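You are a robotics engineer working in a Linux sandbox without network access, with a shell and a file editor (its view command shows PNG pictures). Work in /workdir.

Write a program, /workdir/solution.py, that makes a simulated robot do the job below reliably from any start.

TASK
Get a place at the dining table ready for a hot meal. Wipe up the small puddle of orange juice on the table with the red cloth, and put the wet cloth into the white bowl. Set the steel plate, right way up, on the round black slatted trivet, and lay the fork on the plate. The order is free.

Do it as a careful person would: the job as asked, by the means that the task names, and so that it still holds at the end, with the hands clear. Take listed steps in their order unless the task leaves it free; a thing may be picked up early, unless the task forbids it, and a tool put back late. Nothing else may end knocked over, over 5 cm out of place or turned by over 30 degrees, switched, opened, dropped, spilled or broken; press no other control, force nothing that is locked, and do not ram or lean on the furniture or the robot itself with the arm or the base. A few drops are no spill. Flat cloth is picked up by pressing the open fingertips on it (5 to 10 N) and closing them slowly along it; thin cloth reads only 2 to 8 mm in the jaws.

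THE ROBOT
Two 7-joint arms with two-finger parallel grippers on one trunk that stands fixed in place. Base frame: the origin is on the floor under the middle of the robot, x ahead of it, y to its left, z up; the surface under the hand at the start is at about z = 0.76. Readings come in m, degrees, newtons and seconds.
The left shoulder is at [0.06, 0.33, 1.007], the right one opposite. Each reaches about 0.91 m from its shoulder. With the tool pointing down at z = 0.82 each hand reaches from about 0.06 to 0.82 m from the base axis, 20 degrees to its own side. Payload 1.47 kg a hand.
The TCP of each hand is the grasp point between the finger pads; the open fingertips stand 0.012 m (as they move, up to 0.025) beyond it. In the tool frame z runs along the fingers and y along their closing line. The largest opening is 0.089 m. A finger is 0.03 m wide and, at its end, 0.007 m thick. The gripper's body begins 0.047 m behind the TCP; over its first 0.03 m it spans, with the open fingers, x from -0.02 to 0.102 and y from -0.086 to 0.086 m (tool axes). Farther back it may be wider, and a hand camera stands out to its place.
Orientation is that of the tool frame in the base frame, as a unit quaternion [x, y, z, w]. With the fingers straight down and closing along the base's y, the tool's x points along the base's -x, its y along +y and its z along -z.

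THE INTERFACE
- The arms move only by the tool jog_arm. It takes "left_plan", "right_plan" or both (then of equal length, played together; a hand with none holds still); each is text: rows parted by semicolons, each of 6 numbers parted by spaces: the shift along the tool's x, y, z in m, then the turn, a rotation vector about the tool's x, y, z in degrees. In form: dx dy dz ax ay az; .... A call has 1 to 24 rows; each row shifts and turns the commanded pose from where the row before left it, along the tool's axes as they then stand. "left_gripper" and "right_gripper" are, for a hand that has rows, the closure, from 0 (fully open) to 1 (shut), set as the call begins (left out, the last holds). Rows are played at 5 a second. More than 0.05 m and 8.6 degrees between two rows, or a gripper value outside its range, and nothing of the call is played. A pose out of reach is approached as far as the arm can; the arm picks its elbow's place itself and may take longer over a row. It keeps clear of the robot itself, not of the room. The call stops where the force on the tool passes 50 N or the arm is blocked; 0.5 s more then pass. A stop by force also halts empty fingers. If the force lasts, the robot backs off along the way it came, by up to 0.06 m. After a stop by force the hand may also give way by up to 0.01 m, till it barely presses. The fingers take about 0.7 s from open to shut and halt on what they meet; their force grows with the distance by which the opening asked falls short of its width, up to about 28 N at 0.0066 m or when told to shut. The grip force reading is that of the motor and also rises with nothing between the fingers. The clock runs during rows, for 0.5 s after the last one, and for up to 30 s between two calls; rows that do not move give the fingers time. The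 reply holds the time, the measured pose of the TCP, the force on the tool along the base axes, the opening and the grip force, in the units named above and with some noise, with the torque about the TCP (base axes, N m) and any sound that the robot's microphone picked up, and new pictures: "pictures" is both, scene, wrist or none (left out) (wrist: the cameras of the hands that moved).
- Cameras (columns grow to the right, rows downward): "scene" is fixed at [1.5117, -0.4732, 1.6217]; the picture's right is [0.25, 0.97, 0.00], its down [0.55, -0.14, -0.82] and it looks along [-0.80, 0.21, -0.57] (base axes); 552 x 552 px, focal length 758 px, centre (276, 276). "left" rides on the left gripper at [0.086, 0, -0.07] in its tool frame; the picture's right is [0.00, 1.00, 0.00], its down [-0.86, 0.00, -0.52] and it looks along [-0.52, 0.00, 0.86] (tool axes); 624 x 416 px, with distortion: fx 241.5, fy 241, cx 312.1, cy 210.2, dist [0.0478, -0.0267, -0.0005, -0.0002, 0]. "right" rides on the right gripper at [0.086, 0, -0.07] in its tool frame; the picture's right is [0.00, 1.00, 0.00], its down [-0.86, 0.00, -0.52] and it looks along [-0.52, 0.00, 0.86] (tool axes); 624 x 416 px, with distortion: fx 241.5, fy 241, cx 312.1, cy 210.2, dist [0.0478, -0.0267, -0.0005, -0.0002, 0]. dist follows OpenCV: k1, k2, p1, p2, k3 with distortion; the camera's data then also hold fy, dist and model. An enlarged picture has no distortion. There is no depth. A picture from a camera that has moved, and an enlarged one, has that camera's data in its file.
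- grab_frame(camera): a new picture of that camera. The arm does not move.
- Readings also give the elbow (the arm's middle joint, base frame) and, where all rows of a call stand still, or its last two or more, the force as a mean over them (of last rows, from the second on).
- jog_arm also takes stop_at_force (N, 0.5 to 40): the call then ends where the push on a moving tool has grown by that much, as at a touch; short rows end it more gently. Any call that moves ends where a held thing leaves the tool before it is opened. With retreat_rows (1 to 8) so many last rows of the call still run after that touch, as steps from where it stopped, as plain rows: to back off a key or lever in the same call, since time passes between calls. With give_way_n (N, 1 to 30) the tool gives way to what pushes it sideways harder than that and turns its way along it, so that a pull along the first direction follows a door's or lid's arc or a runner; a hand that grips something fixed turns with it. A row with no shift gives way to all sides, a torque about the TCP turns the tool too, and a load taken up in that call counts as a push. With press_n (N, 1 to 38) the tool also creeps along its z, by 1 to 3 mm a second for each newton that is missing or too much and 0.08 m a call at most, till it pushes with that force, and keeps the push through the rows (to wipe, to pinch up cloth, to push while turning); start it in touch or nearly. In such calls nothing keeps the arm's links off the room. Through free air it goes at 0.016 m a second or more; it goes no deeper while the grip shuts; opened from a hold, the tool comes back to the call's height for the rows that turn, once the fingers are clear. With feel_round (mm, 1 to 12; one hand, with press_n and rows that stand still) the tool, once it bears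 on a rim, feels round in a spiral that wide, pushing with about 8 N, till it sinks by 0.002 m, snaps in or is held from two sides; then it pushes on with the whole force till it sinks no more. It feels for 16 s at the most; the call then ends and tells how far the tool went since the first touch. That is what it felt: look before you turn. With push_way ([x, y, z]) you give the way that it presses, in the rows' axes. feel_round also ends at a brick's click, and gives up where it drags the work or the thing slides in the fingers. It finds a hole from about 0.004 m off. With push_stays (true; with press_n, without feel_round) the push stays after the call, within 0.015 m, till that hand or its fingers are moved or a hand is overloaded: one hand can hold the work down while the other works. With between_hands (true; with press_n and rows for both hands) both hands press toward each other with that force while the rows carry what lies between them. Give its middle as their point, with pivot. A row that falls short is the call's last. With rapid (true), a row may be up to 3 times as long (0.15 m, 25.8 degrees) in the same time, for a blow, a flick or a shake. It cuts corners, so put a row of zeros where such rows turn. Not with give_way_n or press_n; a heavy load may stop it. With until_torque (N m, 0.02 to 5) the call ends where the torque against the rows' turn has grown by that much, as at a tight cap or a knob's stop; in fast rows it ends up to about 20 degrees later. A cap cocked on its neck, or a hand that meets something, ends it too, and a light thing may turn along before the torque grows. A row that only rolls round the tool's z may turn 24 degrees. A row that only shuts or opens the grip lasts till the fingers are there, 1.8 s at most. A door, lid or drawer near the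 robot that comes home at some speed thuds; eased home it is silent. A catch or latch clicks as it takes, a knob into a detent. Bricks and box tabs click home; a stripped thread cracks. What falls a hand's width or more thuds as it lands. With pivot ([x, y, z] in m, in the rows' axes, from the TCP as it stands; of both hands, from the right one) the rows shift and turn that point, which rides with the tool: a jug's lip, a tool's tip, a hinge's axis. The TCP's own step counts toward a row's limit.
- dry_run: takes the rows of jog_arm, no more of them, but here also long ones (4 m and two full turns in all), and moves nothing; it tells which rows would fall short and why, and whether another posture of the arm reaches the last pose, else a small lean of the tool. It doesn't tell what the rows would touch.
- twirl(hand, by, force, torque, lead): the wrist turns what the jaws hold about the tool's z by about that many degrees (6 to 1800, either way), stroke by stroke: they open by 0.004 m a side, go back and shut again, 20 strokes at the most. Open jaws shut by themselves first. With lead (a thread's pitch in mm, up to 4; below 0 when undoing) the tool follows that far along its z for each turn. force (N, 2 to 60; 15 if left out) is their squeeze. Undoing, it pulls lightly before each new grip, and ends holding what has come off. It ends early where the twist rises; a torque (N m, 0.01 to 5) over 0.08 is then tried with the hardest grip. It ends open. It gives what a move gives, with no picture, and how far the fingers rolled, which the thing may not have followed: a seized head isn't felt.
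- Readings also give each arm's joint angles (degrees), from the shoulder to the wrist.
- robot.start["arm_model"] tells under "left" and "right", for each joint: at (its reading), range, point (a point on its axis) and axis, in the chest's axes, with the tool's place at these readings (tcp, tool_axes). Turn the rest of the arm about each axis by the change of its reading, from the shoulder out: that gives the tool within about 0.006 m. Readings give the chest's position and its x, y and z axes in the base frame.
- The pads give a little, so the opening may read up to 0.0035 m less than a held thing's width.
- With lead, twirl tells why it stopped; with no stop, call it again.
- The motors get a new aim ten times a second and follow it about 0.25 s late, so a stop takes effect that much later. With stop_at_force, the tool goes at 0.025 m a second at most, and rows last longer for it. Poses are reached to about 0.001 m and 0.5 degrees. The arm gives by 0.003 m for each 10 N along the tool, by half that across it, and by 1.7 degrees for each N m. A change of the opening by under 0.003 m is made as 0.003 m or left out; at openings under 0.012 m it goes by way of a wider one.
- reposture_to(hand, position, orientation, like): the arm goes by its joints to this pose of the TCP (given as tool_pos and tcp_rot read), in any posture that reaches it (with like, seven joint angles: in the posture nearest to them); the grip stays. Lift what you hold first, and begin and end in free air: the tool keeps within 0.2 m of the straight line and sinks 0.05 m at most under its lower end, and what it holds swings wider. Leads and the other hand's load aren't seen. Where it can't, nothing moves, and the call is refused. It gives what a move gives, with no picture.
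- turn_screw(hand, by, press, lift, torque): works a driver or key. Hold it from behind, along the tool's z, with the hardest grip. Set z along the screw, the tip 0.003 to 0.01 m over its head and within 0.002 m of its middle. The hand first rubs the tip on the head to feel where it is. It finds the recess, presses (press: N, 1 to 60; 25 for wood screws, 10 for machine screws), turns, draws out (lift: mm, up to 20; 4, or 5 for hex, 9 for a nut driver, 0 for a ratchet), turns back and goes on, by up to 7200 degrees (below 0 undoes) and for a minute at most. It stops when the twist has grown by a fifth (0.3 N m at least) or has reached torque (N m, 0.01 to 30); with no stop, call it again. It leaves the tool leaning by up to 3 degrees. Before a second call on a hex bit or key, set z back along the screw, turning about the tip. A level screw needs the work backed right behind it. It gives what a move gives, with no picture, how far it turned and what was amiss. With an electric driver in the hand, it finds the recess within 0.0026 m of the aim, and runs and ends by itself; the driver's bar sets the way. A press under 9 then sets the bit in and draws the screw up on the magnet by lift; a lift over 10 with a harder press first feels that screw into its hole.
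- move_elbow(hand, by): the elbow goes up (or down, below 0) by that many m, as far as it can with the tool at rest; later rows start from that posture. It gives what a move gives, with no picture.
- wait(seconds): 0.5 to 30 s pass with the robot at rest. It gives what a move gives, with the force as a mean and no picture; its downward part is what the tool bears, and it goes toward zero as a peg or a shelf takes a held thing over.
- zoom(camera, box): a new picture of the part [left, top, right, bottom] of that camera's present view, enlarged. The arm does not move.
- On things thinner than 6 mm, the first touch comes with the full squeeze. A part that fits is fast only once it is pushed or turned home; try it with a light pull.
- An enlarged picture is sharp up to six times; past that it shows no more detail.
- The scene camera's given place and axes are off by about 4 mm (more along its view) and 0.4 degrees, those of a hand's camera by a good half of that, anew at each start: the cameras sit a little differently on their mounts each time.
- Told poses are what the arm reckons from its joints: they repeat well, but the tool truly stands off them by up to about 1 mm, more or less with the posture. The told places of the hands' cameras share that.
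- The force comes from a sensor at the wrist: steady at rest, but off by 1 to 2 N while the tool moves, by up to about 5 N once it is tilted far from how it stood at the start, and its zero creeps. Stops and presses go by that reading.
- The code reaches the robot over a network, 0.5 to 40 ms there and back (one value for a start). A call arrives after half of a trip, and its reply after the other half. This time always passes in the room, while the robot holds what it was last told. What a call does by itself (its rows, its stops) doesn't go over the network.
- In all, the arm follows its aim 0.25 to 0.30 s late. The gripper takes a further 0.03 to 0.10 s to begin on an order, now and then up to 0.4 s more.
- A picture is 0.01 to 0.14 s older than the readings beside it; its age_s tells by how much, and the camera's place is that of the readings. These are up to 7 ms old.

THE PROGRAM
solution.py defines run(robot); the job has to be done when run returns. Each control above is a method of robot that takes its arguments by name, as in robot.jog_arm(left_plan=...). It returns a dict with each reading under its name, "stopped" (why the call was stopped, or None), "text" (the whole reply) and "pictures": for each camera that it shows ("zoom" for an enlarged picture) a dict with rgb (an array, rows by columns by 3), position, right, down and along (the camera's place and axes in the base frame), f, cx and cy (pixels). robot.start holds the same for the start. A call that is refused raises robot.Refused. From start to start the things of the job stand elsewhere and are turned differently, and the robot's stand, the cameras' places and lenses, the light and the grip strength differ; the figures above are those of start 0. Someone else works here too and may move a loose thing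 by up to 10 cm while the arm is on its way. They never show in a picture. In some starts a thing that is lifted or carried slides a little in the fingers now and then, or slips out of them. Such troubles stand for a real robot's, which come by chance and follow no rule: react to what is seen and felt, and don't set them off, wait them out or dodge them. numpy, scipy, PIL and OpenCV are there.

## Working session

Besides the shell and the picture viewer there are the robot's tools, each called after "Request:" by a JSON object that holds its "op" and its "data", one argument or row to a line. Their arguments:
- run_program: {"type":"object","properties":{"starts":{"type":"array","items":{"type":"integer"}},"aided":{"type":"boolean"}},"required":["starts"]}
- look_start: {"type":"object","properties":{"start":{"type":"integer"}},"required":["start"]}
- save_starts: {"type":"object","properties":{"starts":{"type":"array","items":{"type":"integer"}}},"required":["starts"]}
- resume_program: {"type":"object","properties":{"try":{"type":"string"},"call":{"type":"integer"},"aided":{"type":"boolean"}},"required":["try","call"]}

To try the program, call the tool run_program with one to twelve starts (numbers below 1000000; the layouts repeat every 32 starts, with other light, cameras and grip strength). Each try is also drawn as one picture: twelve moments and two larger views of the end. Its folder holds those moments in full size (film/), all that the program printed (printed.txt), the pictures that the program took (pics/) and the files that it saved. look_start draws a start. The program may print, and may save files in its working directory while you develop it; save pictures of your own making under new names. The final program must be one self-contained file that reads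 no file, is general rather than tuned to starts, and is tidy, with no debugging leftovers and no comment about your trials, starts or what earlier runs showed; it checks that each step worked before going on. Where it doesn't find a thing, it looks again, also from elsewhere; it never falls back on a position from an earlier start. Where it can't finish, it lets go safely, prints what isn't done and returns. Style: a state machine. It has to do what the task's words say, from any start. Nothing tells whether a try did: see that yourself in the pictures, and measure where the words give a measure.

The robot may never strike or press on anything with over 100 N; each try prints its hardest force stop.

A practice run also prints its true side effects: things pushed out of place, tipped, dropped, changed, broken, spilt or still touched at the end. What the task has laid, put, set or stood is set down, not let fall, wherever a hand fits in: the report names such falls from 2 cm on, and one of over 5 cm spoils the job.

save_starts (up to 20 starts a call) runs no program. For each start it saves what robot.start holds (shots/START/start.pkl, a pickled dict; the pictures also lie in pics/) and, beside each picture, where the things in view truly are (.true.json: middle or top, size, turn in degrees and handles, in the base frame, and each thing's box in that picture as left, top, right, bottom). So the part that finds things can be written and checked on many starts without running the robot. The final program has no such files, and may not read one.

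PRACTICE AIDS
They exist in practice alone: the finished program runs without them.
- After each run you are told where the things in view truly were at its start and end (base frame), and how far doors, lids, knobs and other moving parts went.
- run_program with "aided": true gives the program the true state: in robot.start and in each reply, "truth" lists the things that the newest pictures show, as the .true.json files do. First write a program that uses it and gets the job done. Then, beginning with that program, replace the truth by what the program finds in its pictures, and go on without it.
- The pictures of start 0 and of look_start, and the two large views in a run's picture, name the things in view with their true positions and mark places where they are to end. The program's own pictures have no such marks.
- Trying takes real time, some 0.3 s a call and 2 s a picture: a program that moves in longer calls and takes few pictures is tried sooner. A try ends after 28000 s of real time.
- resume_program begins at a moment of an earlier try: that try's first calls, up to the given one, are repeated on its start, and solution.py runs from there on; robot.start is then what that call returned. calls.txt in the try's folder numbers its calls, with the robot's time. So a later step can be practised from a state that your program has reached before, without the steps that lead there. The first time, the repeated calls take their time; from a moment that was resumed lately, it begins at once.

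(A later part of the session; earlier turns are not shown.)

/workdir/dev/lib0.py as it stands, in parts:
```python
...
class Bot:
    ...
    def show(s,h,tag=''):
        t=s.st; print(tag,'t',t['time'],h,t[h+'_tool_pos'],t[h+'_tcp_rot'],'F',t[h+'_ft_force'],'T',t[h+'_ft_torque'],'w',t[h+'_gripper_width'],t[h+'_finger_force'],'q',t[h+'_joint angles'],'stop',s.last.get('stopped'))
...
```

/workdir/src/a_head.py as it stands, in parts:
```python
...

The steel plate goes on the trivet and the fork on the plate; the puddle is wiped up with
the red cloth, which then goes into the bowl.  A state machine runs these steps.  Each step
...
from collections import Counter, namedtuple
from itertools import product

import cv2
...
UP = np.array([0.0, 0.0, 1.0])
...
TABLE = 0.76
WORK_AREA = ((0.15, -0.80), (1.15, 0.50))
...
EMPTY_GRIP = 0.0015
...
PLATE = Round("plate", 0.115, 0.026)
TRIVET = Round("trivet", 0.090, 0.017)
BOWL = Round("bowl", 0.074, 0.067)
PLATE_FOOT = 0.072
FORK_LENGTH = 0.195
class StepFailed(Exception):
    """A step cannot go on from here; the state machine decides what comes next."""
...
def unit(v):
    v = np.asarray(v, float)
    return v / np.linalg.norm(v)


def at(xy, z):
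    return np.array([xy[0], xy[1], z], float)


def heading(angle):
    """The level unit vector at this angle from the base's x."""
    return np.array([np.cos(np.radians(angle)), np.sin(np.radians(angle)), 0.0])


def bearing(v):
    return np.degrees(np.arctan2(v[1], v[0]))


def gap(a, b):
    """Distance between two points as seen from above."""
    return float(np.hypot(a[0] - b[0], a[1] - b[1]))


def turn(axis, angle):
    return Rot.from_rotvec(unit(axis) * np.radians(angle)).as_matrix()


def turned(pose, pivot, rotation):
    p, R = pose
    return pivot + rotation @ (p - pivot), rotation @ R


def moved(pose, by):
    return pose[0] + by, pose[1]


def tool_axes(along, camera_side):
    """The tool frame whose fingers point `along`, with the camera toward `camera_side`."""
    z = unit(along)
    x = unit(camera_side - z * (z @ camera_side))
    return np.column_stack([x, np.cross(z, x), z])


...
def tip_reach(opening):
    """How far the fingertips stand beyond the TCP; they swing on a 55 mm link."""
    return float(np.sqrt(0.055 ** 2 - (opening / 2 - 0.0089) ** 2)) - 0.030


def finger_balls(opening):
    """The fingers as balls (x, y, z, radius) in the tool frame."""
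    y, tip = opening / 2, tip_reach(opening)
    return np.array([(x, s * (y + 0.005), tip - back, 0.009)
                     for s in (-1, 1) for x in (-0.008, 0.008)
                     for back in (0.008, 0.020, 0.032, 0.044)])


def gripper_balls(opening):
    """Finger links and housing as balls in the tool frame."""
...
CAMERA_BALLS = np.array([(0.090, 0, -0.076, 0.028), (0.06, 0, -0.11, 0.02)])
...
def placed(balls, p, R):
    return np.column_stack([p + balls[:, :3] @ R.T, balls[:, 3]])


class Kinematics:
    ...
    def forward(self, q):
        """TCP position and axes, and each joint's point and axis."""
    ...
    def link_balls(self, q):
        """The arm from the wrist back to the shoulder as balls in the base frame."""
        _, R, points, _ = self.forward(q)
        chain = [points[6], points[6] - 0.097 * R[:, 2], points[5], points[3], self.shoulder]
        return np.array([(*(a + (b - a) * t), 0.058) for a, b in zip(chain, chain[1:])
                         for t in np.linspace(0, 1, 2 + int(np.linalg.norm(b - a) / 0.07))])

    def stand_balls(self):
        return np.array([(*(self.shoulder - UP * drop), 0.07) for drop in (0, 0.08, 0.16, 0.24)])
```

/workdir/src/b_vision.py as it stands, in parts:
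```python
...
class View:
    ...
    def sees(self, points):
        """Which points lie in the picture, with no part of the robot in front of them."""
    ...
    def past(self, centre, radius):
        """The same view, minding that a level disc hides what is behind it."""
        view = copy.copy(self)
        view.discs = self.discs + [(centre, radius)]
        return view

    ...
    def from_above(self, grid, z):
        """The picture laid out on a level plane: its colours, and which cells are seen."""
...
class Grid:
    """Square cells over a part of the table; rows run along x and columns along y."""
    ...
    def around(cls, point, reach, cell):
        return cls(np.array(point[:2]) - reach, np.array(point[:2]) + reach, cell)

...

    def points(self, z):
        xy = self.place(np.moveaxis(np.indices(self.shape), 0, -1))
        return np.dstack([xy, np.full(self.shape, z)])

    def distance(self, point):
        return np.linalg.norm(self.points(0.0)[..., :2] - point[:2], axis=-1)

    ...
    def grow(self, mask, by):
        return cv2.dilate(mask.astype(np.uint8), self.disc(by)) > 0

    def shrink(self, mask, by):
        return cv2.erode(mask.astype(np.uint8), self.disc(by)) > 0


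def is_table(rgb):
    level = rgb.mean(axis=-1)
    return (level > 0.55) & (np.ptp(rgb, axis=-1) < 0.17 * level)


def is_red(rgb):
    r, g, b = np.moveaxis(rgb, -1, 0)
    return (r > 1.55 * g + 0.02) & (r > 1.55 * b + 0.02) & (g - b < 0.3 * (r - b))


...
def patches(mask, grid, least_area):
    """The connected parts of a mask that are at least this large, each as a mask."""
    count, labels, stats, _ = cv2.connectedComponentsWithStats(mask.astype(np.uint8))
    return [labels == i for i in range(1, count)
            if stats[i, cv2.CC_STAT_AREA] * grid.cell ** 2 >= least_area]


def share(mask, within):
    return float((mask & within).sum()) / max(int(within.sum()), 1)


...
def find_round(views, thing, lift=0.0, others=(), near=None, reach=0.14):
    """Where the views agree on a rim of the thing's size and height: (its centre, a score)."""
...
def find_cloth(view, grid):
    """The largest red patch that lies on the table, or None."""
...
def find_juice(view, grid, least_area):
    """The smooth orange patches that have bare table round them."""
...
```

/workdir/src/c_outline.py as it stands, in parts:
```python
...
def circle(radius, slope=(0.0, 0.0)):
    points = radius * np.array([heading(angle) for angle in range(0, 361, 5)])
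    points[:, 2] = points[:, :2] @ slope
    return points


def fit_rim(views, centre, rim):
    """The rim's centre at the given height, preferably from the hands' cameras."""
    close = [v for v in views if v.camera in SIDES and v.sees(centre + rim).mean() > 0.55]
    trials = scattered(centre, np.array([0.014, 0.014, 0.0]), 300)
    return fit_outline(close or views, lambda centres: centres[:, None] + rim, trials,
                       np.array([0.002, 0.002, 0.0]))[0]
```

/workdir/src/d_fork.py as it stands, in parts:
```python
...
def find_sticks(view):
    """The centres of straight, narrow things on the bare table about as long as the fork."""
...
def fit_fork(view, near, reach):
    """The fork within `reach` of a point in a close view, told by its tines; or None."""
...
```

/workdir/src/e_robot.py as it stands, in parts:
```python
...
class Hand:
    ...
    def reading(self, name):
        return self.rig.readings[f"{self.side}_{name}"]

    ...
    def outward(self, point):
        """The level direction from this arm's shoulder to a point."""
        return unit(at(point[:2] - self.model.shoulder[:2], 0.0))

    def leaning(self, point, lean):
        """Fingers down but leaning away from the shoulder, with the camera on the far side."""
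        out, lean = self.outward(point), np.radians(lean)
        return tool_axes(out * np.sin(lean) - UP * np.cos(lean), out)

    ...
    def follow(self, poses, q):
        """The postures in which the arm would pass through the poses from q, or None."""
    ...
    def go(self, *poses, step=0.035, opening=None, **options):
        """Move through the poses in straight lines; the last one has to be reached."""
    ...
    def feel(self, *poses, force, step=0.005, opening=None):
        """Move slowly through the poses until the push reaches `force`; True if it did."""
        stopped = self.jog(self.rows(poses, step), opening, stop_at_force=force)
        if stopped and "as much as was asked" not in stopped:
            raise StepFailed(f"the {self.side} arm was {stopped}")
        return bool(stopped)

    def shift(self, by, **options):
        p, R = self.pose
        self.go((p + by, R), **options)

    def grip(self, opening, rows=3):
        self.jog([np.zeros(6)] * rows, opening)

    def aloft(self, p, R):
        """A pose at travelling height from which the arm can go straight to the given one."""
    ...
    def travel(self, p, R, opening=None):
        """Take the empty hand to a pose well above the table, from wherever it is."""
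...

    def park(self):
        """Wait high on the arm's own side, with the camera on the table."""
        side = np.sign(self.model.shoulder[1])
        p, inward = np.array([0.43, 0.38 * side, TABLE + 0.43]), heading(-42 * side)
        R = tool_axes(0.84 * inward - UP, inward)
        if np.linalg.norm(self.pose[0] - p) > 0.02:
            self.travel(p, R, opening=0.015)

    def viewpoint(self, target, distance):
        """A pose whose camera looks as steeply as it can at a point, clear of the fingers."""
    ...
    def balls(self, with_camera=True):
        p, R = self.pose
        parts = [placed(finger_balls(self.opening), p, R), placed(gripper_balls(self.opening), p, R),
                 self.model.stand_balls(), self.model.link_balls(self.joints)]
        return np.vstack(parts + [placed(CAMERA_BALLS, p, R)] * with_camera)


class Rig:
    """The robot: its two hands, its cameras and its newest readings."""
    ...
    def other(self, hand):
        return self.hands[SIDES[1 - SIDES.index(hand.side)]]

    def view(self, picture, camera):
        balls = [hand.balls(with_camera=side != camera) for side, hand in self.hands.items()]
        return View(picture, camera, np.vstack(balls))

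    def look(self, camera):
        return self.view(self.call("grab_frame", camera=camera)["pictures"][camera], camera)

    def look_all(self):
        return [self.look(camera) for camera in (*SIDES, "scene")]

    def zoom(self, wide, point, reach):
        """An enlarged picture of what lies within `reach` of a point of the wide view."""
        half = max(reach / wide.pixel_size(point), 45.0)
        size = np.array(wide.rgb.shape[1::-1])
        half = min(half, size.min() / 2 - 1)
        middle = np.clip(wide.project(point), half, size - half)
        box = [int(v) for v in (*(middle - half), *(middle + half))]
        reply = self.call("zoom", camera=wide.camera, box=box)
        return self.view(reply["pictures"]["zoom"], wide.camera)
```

```bash
cd /workdir && cat > src/f_scene.py <<'E'


# ---------------------------------------------------------------- what is known of the table

SEARCH_SPOTS = ((0.60, -0.15), (0.60, 0.12), (0.58, -0.45), (0.84, -0.20), (0.80, 0.10),
                (0.38, -0.15))


class Obstacles:
    """Upright shapes on the table, each as its height and a map of distances to it."""

    def __init__(self, grid, shapes):
        self.grid = grid
        self.maps = [(height, ndimage.distance_transform_edt(~mask) * grid.cell)
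                     for mask, height in shapes if mask.any()]

    def distances(self, points):
        cells = tuple(self.grid.cells(points).T)
        return [(height, distance[cells]) for height, distance in self.maps]

    def clearance(self, balls):
        return min(((np.hypot(beside, np.maximum(0, balls[:, 2] - TABLE - height))
                     - balls[:, 3]).min() for height, beside in self.distances(balls)), default=1.0)

    def tallest(self, start, end, radius):
        """The height of the tallest shape within `radius` of a straight way."""
        way = np.linspace(start[:2], end[:2], 20)
        return max((h for h, beside in self.distances(way) if beside.min() < radius), default=0.0)


class Scene:
    """Where the things are.  Round things are given by the centre of their rim."""

    def __init__(self, rig):
        self.rig = rig
        self.grid = Grid(*WORK_AREA, 0.005)
        self.plate = self.trivet = self.bowl = self.fork = self.cloth = self.puddle = None
        self.plate_slope = np.zeros(2)
        self.fork_hint = self.spill = None
        self.table_dry = self.cloth_in_bowl = False
        self.top = self.clutter = None

    @property
    def plate_on_trivet(self):
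        return (self.plate is not None and self.trivet is not None
                and gap(self.plate, self.trivet) < (0.035 if self.fork_on_plate else 0.02))

    @property
    def fork_on_plate(self):
        return (self.plate is not None and self.fork is not None
                and gap(self.fork.centre, self.plate) < 0.05)

    def survey(self):
        """Find everything anew, looking from more places while something is missing."""
        self.rig.park()
        views = self.rig.look_all()
        self.fork = None
        missing = self.take_in(views, views)
        for spot in ([] if self.fork_hint is None else [self.fork_hint]) + list(SEARCH_SPOTS):
            view = self.rig.look_closely(at(spot, TABLE), 0.35) if missing else None
            if view is not None:
                views.append(view)
                missing = self.take_in(views, [view])
        self.map_table(views)
        self.check_spill(views)
        self.check_bowl()

    def take_in(self, views, fresh):
        """Update the places from the views; True if something is still missing."""
        self.find_plate(views)
        self.find_bowl(views)
        grid = Grid(*WORK_AREA, 0.003)
        cloths = filter(None, (find_cloth(view, grid) for view in views))
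        self.cloth = max(cloths, key=lambda c: c[1] ** 2 * c[0].area, default=[None])[0]
        if self.spill is None:
            self.spill = self.puddle = find_puddle(views)
        if self.fork is None:
            self.spot_fork(fresh)
        things = self.plate, self.trivet, self.bowl, self.fork, self.cloth, self.spill
        return any(thing is None for thing in things)

    def find_plate(self, views, near=None):
        """Find the plate and the trivet, which may lie partly or wholly under it."""
        rough, score = max((find_round(views, PLATE, lift, near=near) for lift in (0, TRIVET.height)),
                           key=lambda found: found[1])
        if score < 0.3:
            self.plate = None
            return
        if not self.find_trivet(views, rough):
            if rough[2] < TABLE + PLATE.height + TRIVET.height / 2 and near is None:
                self.trivet = None
            elif near is None and (self.trivet is None or gap(self.trivet, rough) > 0.05):
                self.trivet = at(rough, TABLE + TRIVET.height)
        self.plate, self.plate_slope = self.resting_place(rough)
        self.plate = fit_rim(views, self.plate, circle(PLATE.radius, self.plate_slope))

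    def find_trivet(self, views, plate, near=None):
        views = [view.past(plate, PLATE.radius + 0.01) for view in views]
        rough, score = find_round(views, TRIVET, near=near)
        if score > 0.4:
            self.trivet = fit_rim(views, rough, circle(TRIVET.radius))
        return score > 0.4

    def find_bowl(self, views, near=None):
        others = [(centre, thing.radius) for centre, thing in ((self.plate, PLATE), (self.trivet, TRIVET))
                  if centre is not None]
        rough, score = find_round(views, BOWL, others=others, near=near)
        self.bowl = fit_rim(views, rough, circle(BOWL.radius)) if score > 0.25 else None

    def resting_place(self, plate):
        """The centre and slope of the plate's rim: on the table, the trivet, or both."""
        apart = np.inf if self.trivet is None else gap(plate, self.trivet)
        if apart < TRIVET.radius:
            return at(plate, TABLE + TRIVET.height + PLATE.height), np.zeros(2)
        if apart > TRIVET.radius + PLATE_FOOT:
            return at(plate, TABLE + PLATE.height), np.zeros(2)
        slope = TRIVET.height / (apart - TRIVET.radius + PLATE_FOOT)
        return (at(plate, TABLE + PLATE.height + slope * PLATE_FOOT),
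                slope * unit(self.trivet[:2] - plate[:2]))

    def fork_level(self, point):
        """The point at the height at which a fork would lie there."""
        on_plate = self.plate is not None and gap(point, self.plate) < PLATE.radius
        return at(point, self.plate[2] - 0.017 if on_plate else TABLE)

    def spot_fork(self, views):
        """Enlarge the fork's last place, then whatever looks like cutlery, till tines show."""
        def places():
            if self.fork_hint is not None:
                yield from ((view, self.fork_hint, 0.08) for view in views)
            for view in views:
                yield from ((view, stick, 0.025) for stick in find_sticks(view))

        for view, place, reach in places():
            place = self.fork_level(place)
            if view.sees(place + circle(0.08)).mean() > 0.7:
                self.fork = fit_fork(self.rig.zoom(view, place, 0.11 + reach), place, reach)
                if self.fork is not None:
                    self.fork_hint = self.fork.centre
                    return

    def check_spill(self, views):
        """Look for juice where the puddle was, from two cameras at least."""
        if self.spill is None:
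            return
        place = at(self.spill.centre, TABLE)
        clear = [view for view in views if view.sees(place + circle(0.05)).all()]
        if len(clear) < 2:
            return
        grid = Grid.around(place, 0.15, 0.0015)
        left = [patch for view in clear for patch in find_juice(view, grid, 0.00005)
                if gap(patch.centre, place) < 0.1]
        self.table_dry = not left
        if left:
            self.puddle = max(left, key=lambda patch: patch.area)

    def check_bowl(self):
        """If the cloth is at the bowl, look from above whether it is all inside."""
        self.cloth_in_bowl = False
        if self.bowl is None or self.cloth is None or gap(self.cloth.centre, self.bowl) > 0.15:
            return
        view = self.rig.look_closely(self.bowl, 0.28)
        if view is not None:
            grid = Grid.around(self.bowl, 0.2, 0.002)
            rgb, seen = view.from_above(grid, self.bowl[2])
            red = grid.grow(grid.shrink(is_red(rgb) & seen, 0.003), 0.003)
            self.cloth_in_bowl = share(grid.distance(self.bowl) < BOWL.radius + 0.012, red) > 0.9

    def shapes(self):
        """The known things by name: where each stands, and how tall it is."""
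        grid, shapes = self.grid, {}
        for thing, centre in (PLATE, self.plate), (TRIVET, self.trivet), (BOWL, self.bowl):
            if centre is not None:
                shapes[thing.name] = grid.distance(centre) < thing.radius, centre[2] - TABLE
        if self.fork is not None:
            line = np.linspace(-0.09, 0.09, 40)[:, None] * heading(self.fork.angle)
            shapes["fork"] = grid.grow(grid.mask(self.fork.centre + line), 0.01), 0.022
        if self.cloth is not None:
            shapes["cloth"] = grid.mask(self.cloth.points), 0.04
        return shapes

    def map_table(self, views):
        """Outline the table top, and mark what else stands on it."""
        grid = self.grid
        flat = [view.from_above(grid, TABLE) for view in views]
        bare = sum(seen & is_table(rgb) for rgb, seen in flat)
        looks = sum(seen for _, seen in flat)
        top = max(patches((bare > 0) & (2 * bare >= looks), grid, 0.0), key=np.sum)
        hull = cv2.convexHull(cv2.findNonZero(top.astype(np.uint8)))
        self.top = cv2.fillConvexPoly(np.zeros(grid.shape, np.uint8), hull, 1) > 0
        clutter = grid.shrink(self.top, 0.01) & (looks > 0) & (bare == 0)
        known = [mask for mask, _ in self.shapes().values()]
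        for mask in known + ([] if self.spill is None else [grid.mask(self.spill.points)]):
            clutter &= ~grid.grow(mask, 0.03)
        self.clutter = grid.grow(grid.shrink(clutter, 0.005), 0.005)

    def obstacles(self, *left_out):
        """What a hand has to avoid; a chair is taken to stand at the edge by the trivet."""
        shapes = {**self.shapes(), "clutter": (self.clutter, 0.06)}
        if self.trivet is not None:
            off_table = ~self.grid.grow(self.top, 0.02)
            shapes["chair"] = off_table & (self.grid.distance(self.trivet) < 0.27), 0.25
        return Obstacles(self.grid, [s for name, s in shapes.items() if name not in left_out])
E
cat > src/g_plan.py <<'E'


# ---------------------------------------------------------------- choosing how to hold things

RIM_OPENING, RIM_GRIP = 0.030, 0.0075
RIM_DEPTH = 0.027                       # how far the jaws reach over the plate's rim
PICK_SLOPE, CARRY_SLOPE, SET_SLOPE = 36, 20, 26
FORK_OPENING, CLOTH_OPENING = 0.035, 0.07
FORK_HOLD = 0.027                       # from the fork's middle toward the handle's end

RimHold = namedtuple("RimHold", "hand azimuth side")


def cheapest(options, extra_cost):
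    """Of (cost, option) pairs, the one for which cost + extra_cost(option) is least."""
    best = np.inf, None
    for cost, option in sorted(options, key=lambda pair: pair[0]):
        if cost >= best[0]:
            break
        best = min(best, (cost + extra_cost(option), option), key=lambda pair: pair[0])
    return best


def choose(options, extra_cost, purpose):
    cost, option = cheapest(options, extra_cost)
    if cost == np.inf:
        raise StepFailed(f"there is no clear way to {purpose}")
    return option


def risk(hand, poses, obstacles, opening, q=None):
    """A cost for passing near obstacles or joint limits, and the posture at the end.

    Without a posture q to start from, the hand comes to the first pose from above.
    """
    q = hand.aloft(*poses[0])[1] if q is None else q
    postures = None if q is None else hand.follow(poses, q)
    if postures is None:
        return np.inf, None
    model, room = hand.model, 1.0
    gripper = np.vstack([finger_balls(opening), gripper_balls(opening)])
    robot = np.vstack([model.stand_balls(), hand.rig.other(hand).balls()])
    for q in postures:
        p, R = model.forward(q)[:2]
        arm = np.vstack([placed(CAMERA_BALLS, p, R), model.link_balls(q)])
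        arm = arm[np.linalg.norm(arm[:, :3] - model.shoulder, axis=1) > 0.2]
        body = np.vstack([arm, placed(gripper, p, R)])
        apart = np.linalg.norm(body[:, None, :3] - robot[:, :3], axis=-1) - body[:, 3:] - robot[:, 3]
        room = min(room, obstacles.clearance(body), apart.min(),
                   (arm[:, 2] - arm[:, 3]).min() - TABLE)
    if room < 0:
        return np.inf, None
    margin = min(model.margin(q) for q in postures)
    return 100 * max(0, 0.03 - room) + 0.1 * max(0, 28 - margin), postures[-1]


def with_tips_at(point, R, opening):
    """The pose in which the fingers' lowest edge is level with a point between their tips."""
    p = point - tip_reach(opening) * R[:, 2]
    return p + UP * (0.012 * abs(R[2, 0]) + (opening / 2 + 0.007) * abs(R[2, 1])), R


def rim_pose(centre, hold, slope, opening):
    """The pose that has the lower pad under the rim of a level plate, sloping down to it."""
    out, slope = heading(hold.azimuth), np.radians(slope)
    along = -out * np.cos(slope) - UP * np.sin(slope)
    upper = -out * np.sin(slope) + UP * np.cos(slope)
    p = (centre + out * PLATE.radius + along * (RIM_DEPTH - tip_reach(opening))
         + upper * (opening / 2 - 0.002))
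    return p, tool_axes(along, hold.side * np.cross(UP, out))


def plate_approach(scene, hold):
    """Hovering, beside the rim, and astride it; the lower tip always stays off the table."""
    out = heading(hold.azimuth)
    height = scene.plate[2] + PLATE.radius * (scene.plate_slope @ out[:2])
    too_low = max(0.0, TABLE + PLATE.height - height)
    centre = at(scene.plate, height + too_low) - out * (0.003 + too_low)
    astride = rim_pose(centre, hold, PICK_SLOPE, RIM_OPENING)
    beside = moved(astride, 0.04 * out)
    return moved(beside, 0.06 * UP), beside, astride


def plate_delivery(centre, target, hold):
    """Over the target at the plate's present height, set down on it, and drawn back."""
    down = rim_pose(at(target, TABLE + TRIVET.height + PLATE.height), hold, SET_SLOPE, RIM_GRIP)
    over = rim_pose(at(target, centre[2]), hold, CARRY_SLOPE, RIM_GRIP)
    return over, down, moved(down, -0.045 * down[1][:, 2])


def plate_carry_height(scene):
    tallest = scene.obstacles("plate", "chair").tallest(scene.plate, scene.trivet, PLATE.radius)
    return TABLE + tallest + 0.024 + PLATE.height


def plate_turns(hold):
    return [(0.012 * abs(by), hold._replace(azimuth=hold.azimuth + by)) for by in range(-90, 91, 15)]


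def plan_plate(scene):
    """Where on the rim to take the plate so that it can also be set down."""
    at_pick, at_place = scene.obstacles("plate", "trivet"), scene.obstacles("plate", "trivet")
    if gap(scene.plate, scene.trivet) > TRIVET.radius + PLATE_FOOT:
        at_pick = scene.obstacles("plate")
    lifted = at(scene.plate, plate_carry_height(scene))

    def cost(hold):
        poses = [*plate_approach(scene, hold), rim_pose(lifted, hold, CARRY_SLOPE, RIM_GRIP)]
        first, q = risk(hold.hand, poses, at_pick, RIM_OPENING)
        if q is None:
            return np.inf
        return first + cheapest(plate_turns(hold), lambda end: risk(
            hold.hand, plate_delivery(lifted, scene.trivet, end), at_place, RIM_GRIP, q)[0])[0]

    options = []
    for hand, azimuth, side in product(scene.rig.hands.values(), range(0, 360, 12), (1, -1)):
        own_side = heading(azimuth)[1] * np.sign(hand.model.shoulder[1])
        downhill = max(0.0, -scene.plate_slope @ heading(azimuth)[:2])
        options.append((gap(hand.model.shoulder, scene.plate) * 4 - own_side + 10 * downhill,
                        RimHold(hand, azimuth, side)))
    return choose(options, cost, "take the plate")


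def fork_grasp(fork, hold):
    """The pose with the open fingertips on both sides of the handle."""
    pitch, roll, flip = hold
    axis, across = heading(fork.angle), heading(fork.angle + 90)
    R = turn(axis, roll) @ turn(across, pitch) @ tool_axes(-UP, flip * axis)
    return with_tips_at(fork.centre - FORK_HOLD * axis, R, FORK_OPENING)


def fork_lift(scene, fork, grasp):
    """From the grasp to a pose beside the plate and higher than its rim."""
    rim = scene.plate[2] + 0.02 - fork.centre[2]
    if gap(fork.centre, scene.plate) < PLATE.radius:
        return [moved(grasp, rim * UP)]
    away = unit(at(fork.centre - scene.plate, 0.0))
    beside = at(scene.plate - fork.centre, 0.0) + (PLATE.radius + FORK_LENGTH / 2 + 0.02) * away
    others = scene.obstacles("plate", "trivet", "fork", "chair")
    low = 0.014 + others.tallest(fork.centre, fork.centre + beside, 0.05)
    return [moved(grasp, low * UP), moved(grasp, beside + low * UP),
            moved(grasp, beside + max(low, rim) * UP)]


def fork_delivery(scene, fork, grasp, by):
    """Over the plate, turned by an angle, and laid on it with the tines dipped to its floor."""
    axis = heading(fork.angle + by)
    centre = at(scene.plate, scene.plate[2] - 0.017) - 0.013 * axis
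    level = moved(turned(grasp, fork.centre, turn(UP, by)), centre - fork.centre)
    return moved(level, 0.037 * UP), turned(level, centre, turn(np.cross(UP, axis), 9))


def fork_turns():
    return [(0.004 * abs(by), by) for by in range(-180, 181, 15)]


def plan_fork(scene):
    """The hand, and how it leans, to take the fork so that it can also be laid on the plate."""
    fork, at_place = scene.fork, scene.obstacles("fork", "plate", "trivet")
    beside_plate = gap(fork.centre, scene.plate) > PLATE.radius + 0.06
    at_pick = scene.obstacles("fork") if beside_plate else at_place
    lift = fork_lift(scene, fork, (np.zeros(3), np.eye(3)))

    def cost(option):
        hand, grasp = option[0], fork_grasp(fork, option[1])
        poses = [moved(grasp, 0.07 * UP), grasp] + [moved(grasp, by) for by, _ in lift]
        first, q = risk(hand, poses, at_pick, FORK_OPENING)
        if q is None:
            return np.inf
        return first + cheapest(fork_turns(), lambda by: risk(
            hand, fork_delivery(scene, fork, grasp, by), at_place, 0.02, q)[0])[0]

    holds = product((0, 12, -12, 24, -24, 36, -36, 46, -46), (0, 12, -12, 22, -22, 32, -32), (1, -1))
    options = [((hold[0] / 30) ** 2 + (hold[1] / 16) ** 2, (hand, hold))
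               for hold, hand in product(holds, scene.rig.hands.values())]
    return choose(options, cost, "take the fork")


def plan_cloth(scene, hand):
    """The pose that presses the open fingertips on the cloth, as near its middle as may be."""
    grid, cloth = scene.grid, scene.cloth
    depth = ndimage.distance_transform_edt(grid.mask(cloth.points)) * grid.cell
    inner = grid.place(np.argwhere(depth >= min(0.03, depth.max())))
    in_bowl = scene.bowl is not None and gap(cloth.centre, scene.bowl) < BOWL.radius + 0.03
    obstacles = scene.obstacles("cloth", *["bowl"] * in_bowl)
    options = []
    for nearer, lean in product((0.0, 0.03, 0.06, 0.09), (0, 15, 28, 36, 44, 52)):
        aim = (scene.bowl if in_bowl else cloth.centre)[:2] - nearer * hand.outward(cloth.centre)[:2]
        point = at(inner[np.argmin(np.linalg.norm(inner - aim, axis=1))], TABLE)
        options.append(((nearer / 0.04) ** 2 + (lean / 30) ** 2,
                        with_tips_at(point, hand.leaning(point, lean), CLOTH_OPENING)))
    return choose(options, lambda grasp: risk(
        hand, [moved(grasp, 0.1 * UP), grasp], obstacles, CLOTH_OPENING)[0], "take the cloth")


def plan_wipe(scene, hand, hang):
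    """From above the table beside the puddle, down, and to and fro across it."""
    puddle, obstacles = scene.puddle, scene.obstacles("cloth")
    centre, options = at(puddle.centre, TABLE + 0.005), []
    for by, lean in product(range(0, 360, 45), (10, 22, 34, 44)):
        along = heading(bearing(hand.outward(centre)) + by)
        across = np.cross(UP, along)
        length, width = (np.abs((puddle.points - puddle.centre) @ v[:2]).max() for v in (along, across))
        strokes = [(-1, 0), (1, 0), (1, 1), (-1, 1), (-1, -1), (1, -1), (1, 0), (-1, 0)]
        poses = [with_tips_at(centre + along * a * (length + 0.025) + across * b * 0.7 * width,
                              hand.leaning(centre, lean), 0.0) for a, b in strokes]
        options.append((abs(by - 180) / 200 + (lean / 30) ** 2, [moved(poses[0], hang * UP)] + poses))
    return choose(options, lambda poses: risk(hand, poses, obstacles, 0.01, hand.joints)[0],
                  "wipe the puddle")


def plan_stow(scene, hand, hang):
    """With the cloth hanging over the bowl, and with the fingertips down in it."""
    obstacles, options = scene.obstacles("cloth", "bowl"), []
    for lean in (0, 10, 20, 30):
        down = with_tips_at(scene.bowl - 0.03 * UP, hand.leaning(scene.bowl, lean), 0.0)
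        options.append(((lean / 15) ** 2, (moved(down, (hang + 0.03) * UP), down)))
    return choose(options, lambda poses: risk(hand, poses, obstacles, 0.04, hand.joints)[0],
                  "reach the bowl")
E
cat > src/h_job.py <<'E'


# ---------------------------------------------------------------- the state machine

MOST_TRIES = 6


class Job:
    """Each state is a method that returns the next one.

    survey -> take_plate -> set_plate -> survey
    survey -> take_fork -> lay_fork -> survey
    survey -> take_cloth -> wipe -> stow_cloth -> survey
    survey -> finish; a step that fails leads through let_go back to survey.
    """

    def __init__(self, robot):
        self.rig = Rig(robot)
        self.scene = Scene(self.rig)
        self.tries = Counter()
        self.hand = None        # the hand at work
        self.hold = None        # how it holds its load, or None

    def run(self):
        state = self.survey
        while state is not None:
            print(f"{self.rig.readings['time']:6.1f} s  {state.__name__}")
            try:
                state = state()
            except StepFailed as failure:
                print(f"{'':10}{failure}")
                self.tries["failures"] += 1
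                state = self.let_go

    def goals(self):
        """Each goal: its words, whether it holds, what it needs, and its first state."""
        s = self.scene
        return (("the plate is not on the trivet", s.plate_on_trivet, (s.plate, s.trivet), self.take_plate),
                ("the fork is not on the plate", s.fork_on_plate, (s.plate, s.fork), self.take_fork),
                ("the puddle is not wiped up", s.table_dry, (s.cloth, s.puddle), self.take_cloth),
                ("the cloth is not in the bowl", s.cloth_in_bowl, (s.cloth, s.bowl), self.take_cloth))

    def survey(self):
        if self.tries["failures"] > 4 * MOST_TRIES:
            return self.finish
        self.scene.survey()
        report(self)
        for words, holds, needs, state in self.goals():
            if not holds and all(n is not None for n in needs) and self.tries[words] < MOST_TRIES:
                self.tries[words] += 1
                return state
        return self.finish

    def finish(self):
        with suppress(StepFailed):
            self.rig.park()
        undone = [words for words, holds, _, _ in self.goals() if not holds]
        print("Not done: " + "; ".join(undone) + "." if undone else "The place is ready.")

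    def let_go(self):
        """Set down whatever is held, and draw the hand back."""
        hand = self.hand
        if hand is not None:
            with suppress(StepFailed):
                if self.hold is not None and hand.opening > EMPTY_GRIP:
                    hand.feel((at(hand.pose[0], TABLE + 0.02), hand.pose[1]), force=5)
            with suppress(StepFailed):
                hand.grip(max(hand.opening + 0.012, 0.02))
                hand.shift(-0.05 * hand.pose[1][:, 2], step=0.015)
        self.hand = self.hold = None
        return self.survey

    def check_grip(self, name, widest):
        if not EMPTY_GRIP < self.hand.opening < widest:
            raise StepFailed(f"the {name} is not in the grip ({self.hand.opening:.4f} m)")

    # ------------------------------------------------------------ plate

    def take_plate(self):
        scene, hold = self.scene, plan_plate(self.scene)
        hand = self.hand = hold.hand
        planned = scene.plate
        debug("hold", hand.side, hold[1:])
        hand.travel(*plate_approach(scene, hold)[0], opening=RIM_OPENING)
        scene.find_plate(self.rig.look_all(), near=planned)
        debug("plate", scene.plate, scene.trivet)
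        if scene.plate is None or gap(scene.plate, planned) > 0.015:
            raise StepFailed("the plate is no longer where it was")
        hover, beside, astride = plate_approach(scene, hold)
        if hand.feel(hover, beside, force=6):
            raise StepFailed("something is in the way beside the plate")
        hand.feel(astride, force=6)
        debug("astride", hand)
        p, R = hand.pose
        hand.go((p - 0.004 * UP, R), opening=0.014, step=0.002)
        hand.grip(0.0)
        debug("shut", hand)
        self.check_grip("plate", 0.022)
        self.hold = hold
        hand.go(rim_pose(at(scene.plate, plate_carry_height(scene)), hold, CARRY_SLOPE, RIM_GRIP), step=0.008)
        debug("lifted", hand)
        self.check_grip("plate", 0.016)
        return self.set_plate

    def held_plate(self):
        """Look at the plate in the hand and at the trivet: the plate's centre as held and as seen."""
        scene, hand = self.scene, self.hand
        held = hand.pose[0] - rim_pose(np.zeros(3), self.hold, CARRY_SLOPE, RIM_GRIP)[0]
        views = [self.rig.look(camera) for camera in (self.rig.other(hand).side, "scene")]
        rough, score = find_round(views, PLATE, held[2] - TABLE - PLATE.height, near=held, reach=0.08)
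        seen = fit_rim(views, rough, circle(PLATE.radius)) if score > 0.25 else held
        found = scene.find_trivet(views, seen, near=scene.trivet)
        debug("held", held, seen, score, found, scene.trivet, hand)
        return held, seen

    def set_plate(self):
        scene, hand = self.scene, self.hand
        for leg in range(4):
            held, seen = self.held_plate()
            self.check_grip("plate", 0.016)
            obstacles = scene.obstacles("plate", "trivet")

            def delivery(hold):
                slip = turn(UP, hold.azimuth - self.hold.azimuth) @ (seen - held)
                return plate_delivery(held, scene.trivet - slip, hold)

            hold = choose(plate_turns(self.hold), lambda end: risk(
                hand, delivery(end), obstacles, RIM_GRIP, hand.joints)[0], "the trivet")
            over, down, _ = delivery(hold)
            hand.go(over, step=0.02)
            self.hold = hold
            if gap(seen, scene.trivet) < 0.02:
                break
        self.check_grip("plate", 0.016)
        hand.feel(down, force=9)
        debug("down", down[0], hand)
        self.check_grip("plate", 0.02)
        p, R = hand.pose
        upper = R[:, 1] * np.sign(R[2, 1])
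        hand.go((p + 0.003 * upper, R), opening=0.021, step=0.001)
        self.hold = None
        debug("open", hand)
        hand.shift(-0.045 * R[:, 2], step=0.01)
        return self.survey

    # ------------------------------------------------------------ fork

    def take_fork(self):
        scene = self.scene
        self.hand = None
        view = self.rig.look_closely(scene.fork_level(scene.fork.centre), 0.27)
        if view is not None:
            scene.spot_fork([view])
        if scene.fork is None:
            raise StepFailed("the fork is no longer where it was")
        self.rig.park(but=plan_fork(scene)[0] if False else None)
        hand, hold = plan_fork(scene)
        self.hand, fork = hand, scene.fork
        debug("fork", fork, hand.side, hold)
        grasp = fork_grasp(fork, hold)
        hand.travel(*moved(grasp, 0.09 * UP), opening=FORK_OPENING)
        view = self.rig.look(hand.side)
        debug("hover", fit_fork(view, fork.centre, 0.03))
        hand.go(moved(grasp, 0.03 * UP))
        hand.feel(moved(grasp, -0.012 * UP), force=3)
        debug("touch", grasp[0], hand)
        hand.shift(0.002 * UP, opening=0.018)
        hand.feel(moved(hand.pose, -0.012 * UP), force=3, step=0.002)
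        hand.shift(0.002 * UP)
        debug("touch", hand)
        hand.grip(0.0)
        debug("shut", hand)
        self.check_grip("fork", 0.018)
        self.hold = fork, hand.pose
        hand.go(*fork_lift(scene, fork, hand.pose), step=0.02)
        debug("lifted", hand)
        self.check_grip("fork", 0.018)
        return self.lay_fork

    def lay_fork(self):
        scene, hand, (fork, grasp) = self.scene, self.hand, self.hold
        obstacles = scene.obstacles("fork", "plate", "trivet")
        by = choose(fork_turns(), lambda by: risk(
            hand, fork_delivery(scene, fork, grasp, by), obstacles, 0.02, hand.joints)[0], "the plate")
        over, laid = fork_delivery(scene, fork, grasp, by)
        hand.go(over, step=0.025)
        scene.fork_hint = scene.plate
        self.check_grip("fork", 0.018)
        hand.feel(moved(laid, 0.015 * UP), moved(laid, -0.008 * UP), force=3)
        debug("laid", by, laid[0], hand)
        hand.grip(0.022)
        self.hold = None
        hand.shift(0.05 * UP, step=0.015)
        return self.survey

    # ------------------------------------------------------------ cloth

    def take_cloth(self):
        scene = self.scene
        places = [scene.cloth.centre] + [p for p in (scene.bowl,) if p is not None]
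        hand = self.hand = min(self.rig.hands.values(),
                               key=lambda h: max(gap(h.model.shoulder, p) for p in places))
        view = self.rig.look_closely(at(scene.cloth.centre, TABLE), 0.36)
        found = view and find_cloth(view, Grid.around(scene.cloth.centre, 0.3, 0.003))
        debug("cloth", scene.cloth.centre, found and (found[0].centre, found[0].area, found[1]))
        if found and found[1] > 0.7:
            scene.cloth = found[0]
        grasp = plan_cloth(scene, hand)
        hand.travel(*moved(grasp, 0.1 * UP), opening=CLOTH_OPENING)
        view = self.rig.look(hand.side)
        hand.go(moved(grasp, 0.045 * UP))
        hand.feel(moved(grasp, -0.012 * UP), force=5)
        debug("touch", grasp[0], hand)
        hand.shift(0.003 * UP)
        for opening in (0.05, 0.03, 0.015, 0.0):
            hand.grip(opening, rows=1)
            debug("shut", hand)
        self.check_grip("cloth", 0.04)
        hang = self.hold = 0.05 + np.linalg.norm(scene.cloth.points - grasp[0][:2], axis=1).max()
        p, R = hand.pose
        hand.go((p + 0.1 * UP, R), (p + hang * UP - 0.05 * hand.outward(p), R), step=0.025)
        debug("lifted", hang, hand)
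        self.check_grip("cloth", 0.04)
        return self.stow_cloth if scene.table_dry or scene.puddle is None else self.wipe

    def wipe(self):
        scene, hand, hang = self.scene, self.hand, self.hold
        for _ in range(4):
            above, first, *strokes = plan_wipe(scene, hand, hang)
            hand.go(above, moved(first, 0.05 * UP))
            self.check_grip("cloth", 0.04)
            hand.feel(moved(first, -0.005 * UP), force=3)
            debug("touch", first[0], hand)
            height = hand.pose[0][2]
            hand.go(*[(at(p, height), R) for p, R in strokes], step=0.02, press_n=4,
                    push_way=(first[1].T @ -UP).tolist())
            debug("wiped", hand)
            hand.shift(hang * UP)
            self.check_grip("cloth", 0.04)
            if scene.bowl is not None:
                hand.go(plan_stow(scene, hand, hang)[0])
            scene.check_spill(self.rig.look_all())
            debug("dry", scene.table_dry, scene.puddle.centre, scene.puddle.area)
            if scene.table_dry:
                break
        return self.stow_cloth

    def stow_cloth(self):
        scene, hand, hang = self.scene, self.hand, self.hold
        if scene.bowl is None:
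            raise StepFailed("there is no bowl for the cloth")
        hand.go(plan_stow(scene, hand, hang)[0])
        scene.find_bowl(self.rig.look_all(), near=scene.bowl)
        debug("bowl", scene.bowl)
        if scene.bowl is None:
            raise StepFailed("the bowl is no longer where it was")
        above, down = plan_stow(scene, hand, hang)
        hand.go(above, moved(down, 0.04 * UP), step=0.02)
        self.check_grip("cloth", 0.04)
        hand.feel(down, force=3)
        debug("down", down[0], hand)
        hand.grip(0.05)
        self.hold = None
        hand.shift(0.12 * UP, step=0.02)
        return self.survey


def run(robot):
    Job(robot).run()
E
cat > src/z_debug.py <<'E'


def debug(*items):
    out=[]
    for i in items:
        if isinstance(i,Hand): out.append(f"{np.round(i.pose[0],4)} w{i.opening:.4f} F{np.round(i.reading('ft_force'),1)} g{i.reading('finger_force')} m{i.model.margin(i.joints):.0f}")
        elif isinstance(i,float): out.append(f"{i:.4f}")
        else: out.append(str(i))
    print("   .",*out)
np.set_printoptions(precision=3,suppress=True)

def report(job):
    s=job.scene
    debug('plate',s.plate,'trivet',s.trivet,'bowl',s.bowl,'fork',s.fork and (s.fork.centre,round(s.fork.angle)),'cloth',s.cloth and (s.cloth.centre,round(s.cloth.area,4)),'puddle',s.puddle and (s.puddle.centre,round(s.puddle.area,5)),'dry',s.table_dry,'in',s.cloth_in_bowl)
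E
python - <<'E'
s=open('src/a_head.py').read()
s=s.replace("from itertools import product\n","from contextlib import suppress\nfrom itertools import product\n")
open('src/a_head.py','w').write(s)
s=open('src/b_vision.py').read()
s=s.replace('''    def points(self, z):''','''    def cells(self, points):
        cells = np.round((np.asarray(points)[:, :2] - self.low) / self.cell).astype(int)
        return np.clip(cells, 0, np.array(self.shape) - 1)

    def mask(self, points):
        mask = np.zeros(self.shape, bool)
        mask[tuple(self.cells(points).T)] = True
        return mask

    def points(self, z):''')
s+='''

def find_puddle(views):
    """The patch of juice that most views show, two at least; or None."""
    grid = Grid(*WORK_AREA, 0.002)
    found = [find_juice(view, grid, 0.0005) for view in views]
    rated = [(sum(any(gap(patch.centre, other.centre) < 0.03 for other in each) for each in found),
              patch.area, patch) for patch in sum(found, [])]
    return max((r for r in rated if r[0] >= 2), key=lambda r: r[:2], default=[None])[-1]
'''
open('src/b_vision.py','w').write(s)
s=open('src/e_robot.py').read()
s=s.replace('''    def zoom(self, wide''','''    def look_closely(self, point, distance):
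        """A view from right above a point by the nearer hand that can take one, or None."""
        for hand in sorted(self.hands.values(), key=lambda h: gap(h.model.shoulder, point)):
            pose = hand.viewpoint(point, distance)
            if pose is not None:
                hand.travel(*pose)
                return self.look(hand.side)
        return None

    def zoom(self, wide''')
s=s.replace('''    def view(self, picture, camera):''','''    def park(self):
        for hand in self.hands.values():
            hand.park()

    def view(self, picture, camera):''')
open('src/e_robot.py','w').write(s)
E
sed -i '/self.rig.park(but=/d' src/h_job.py
```

```text
(no output)
```

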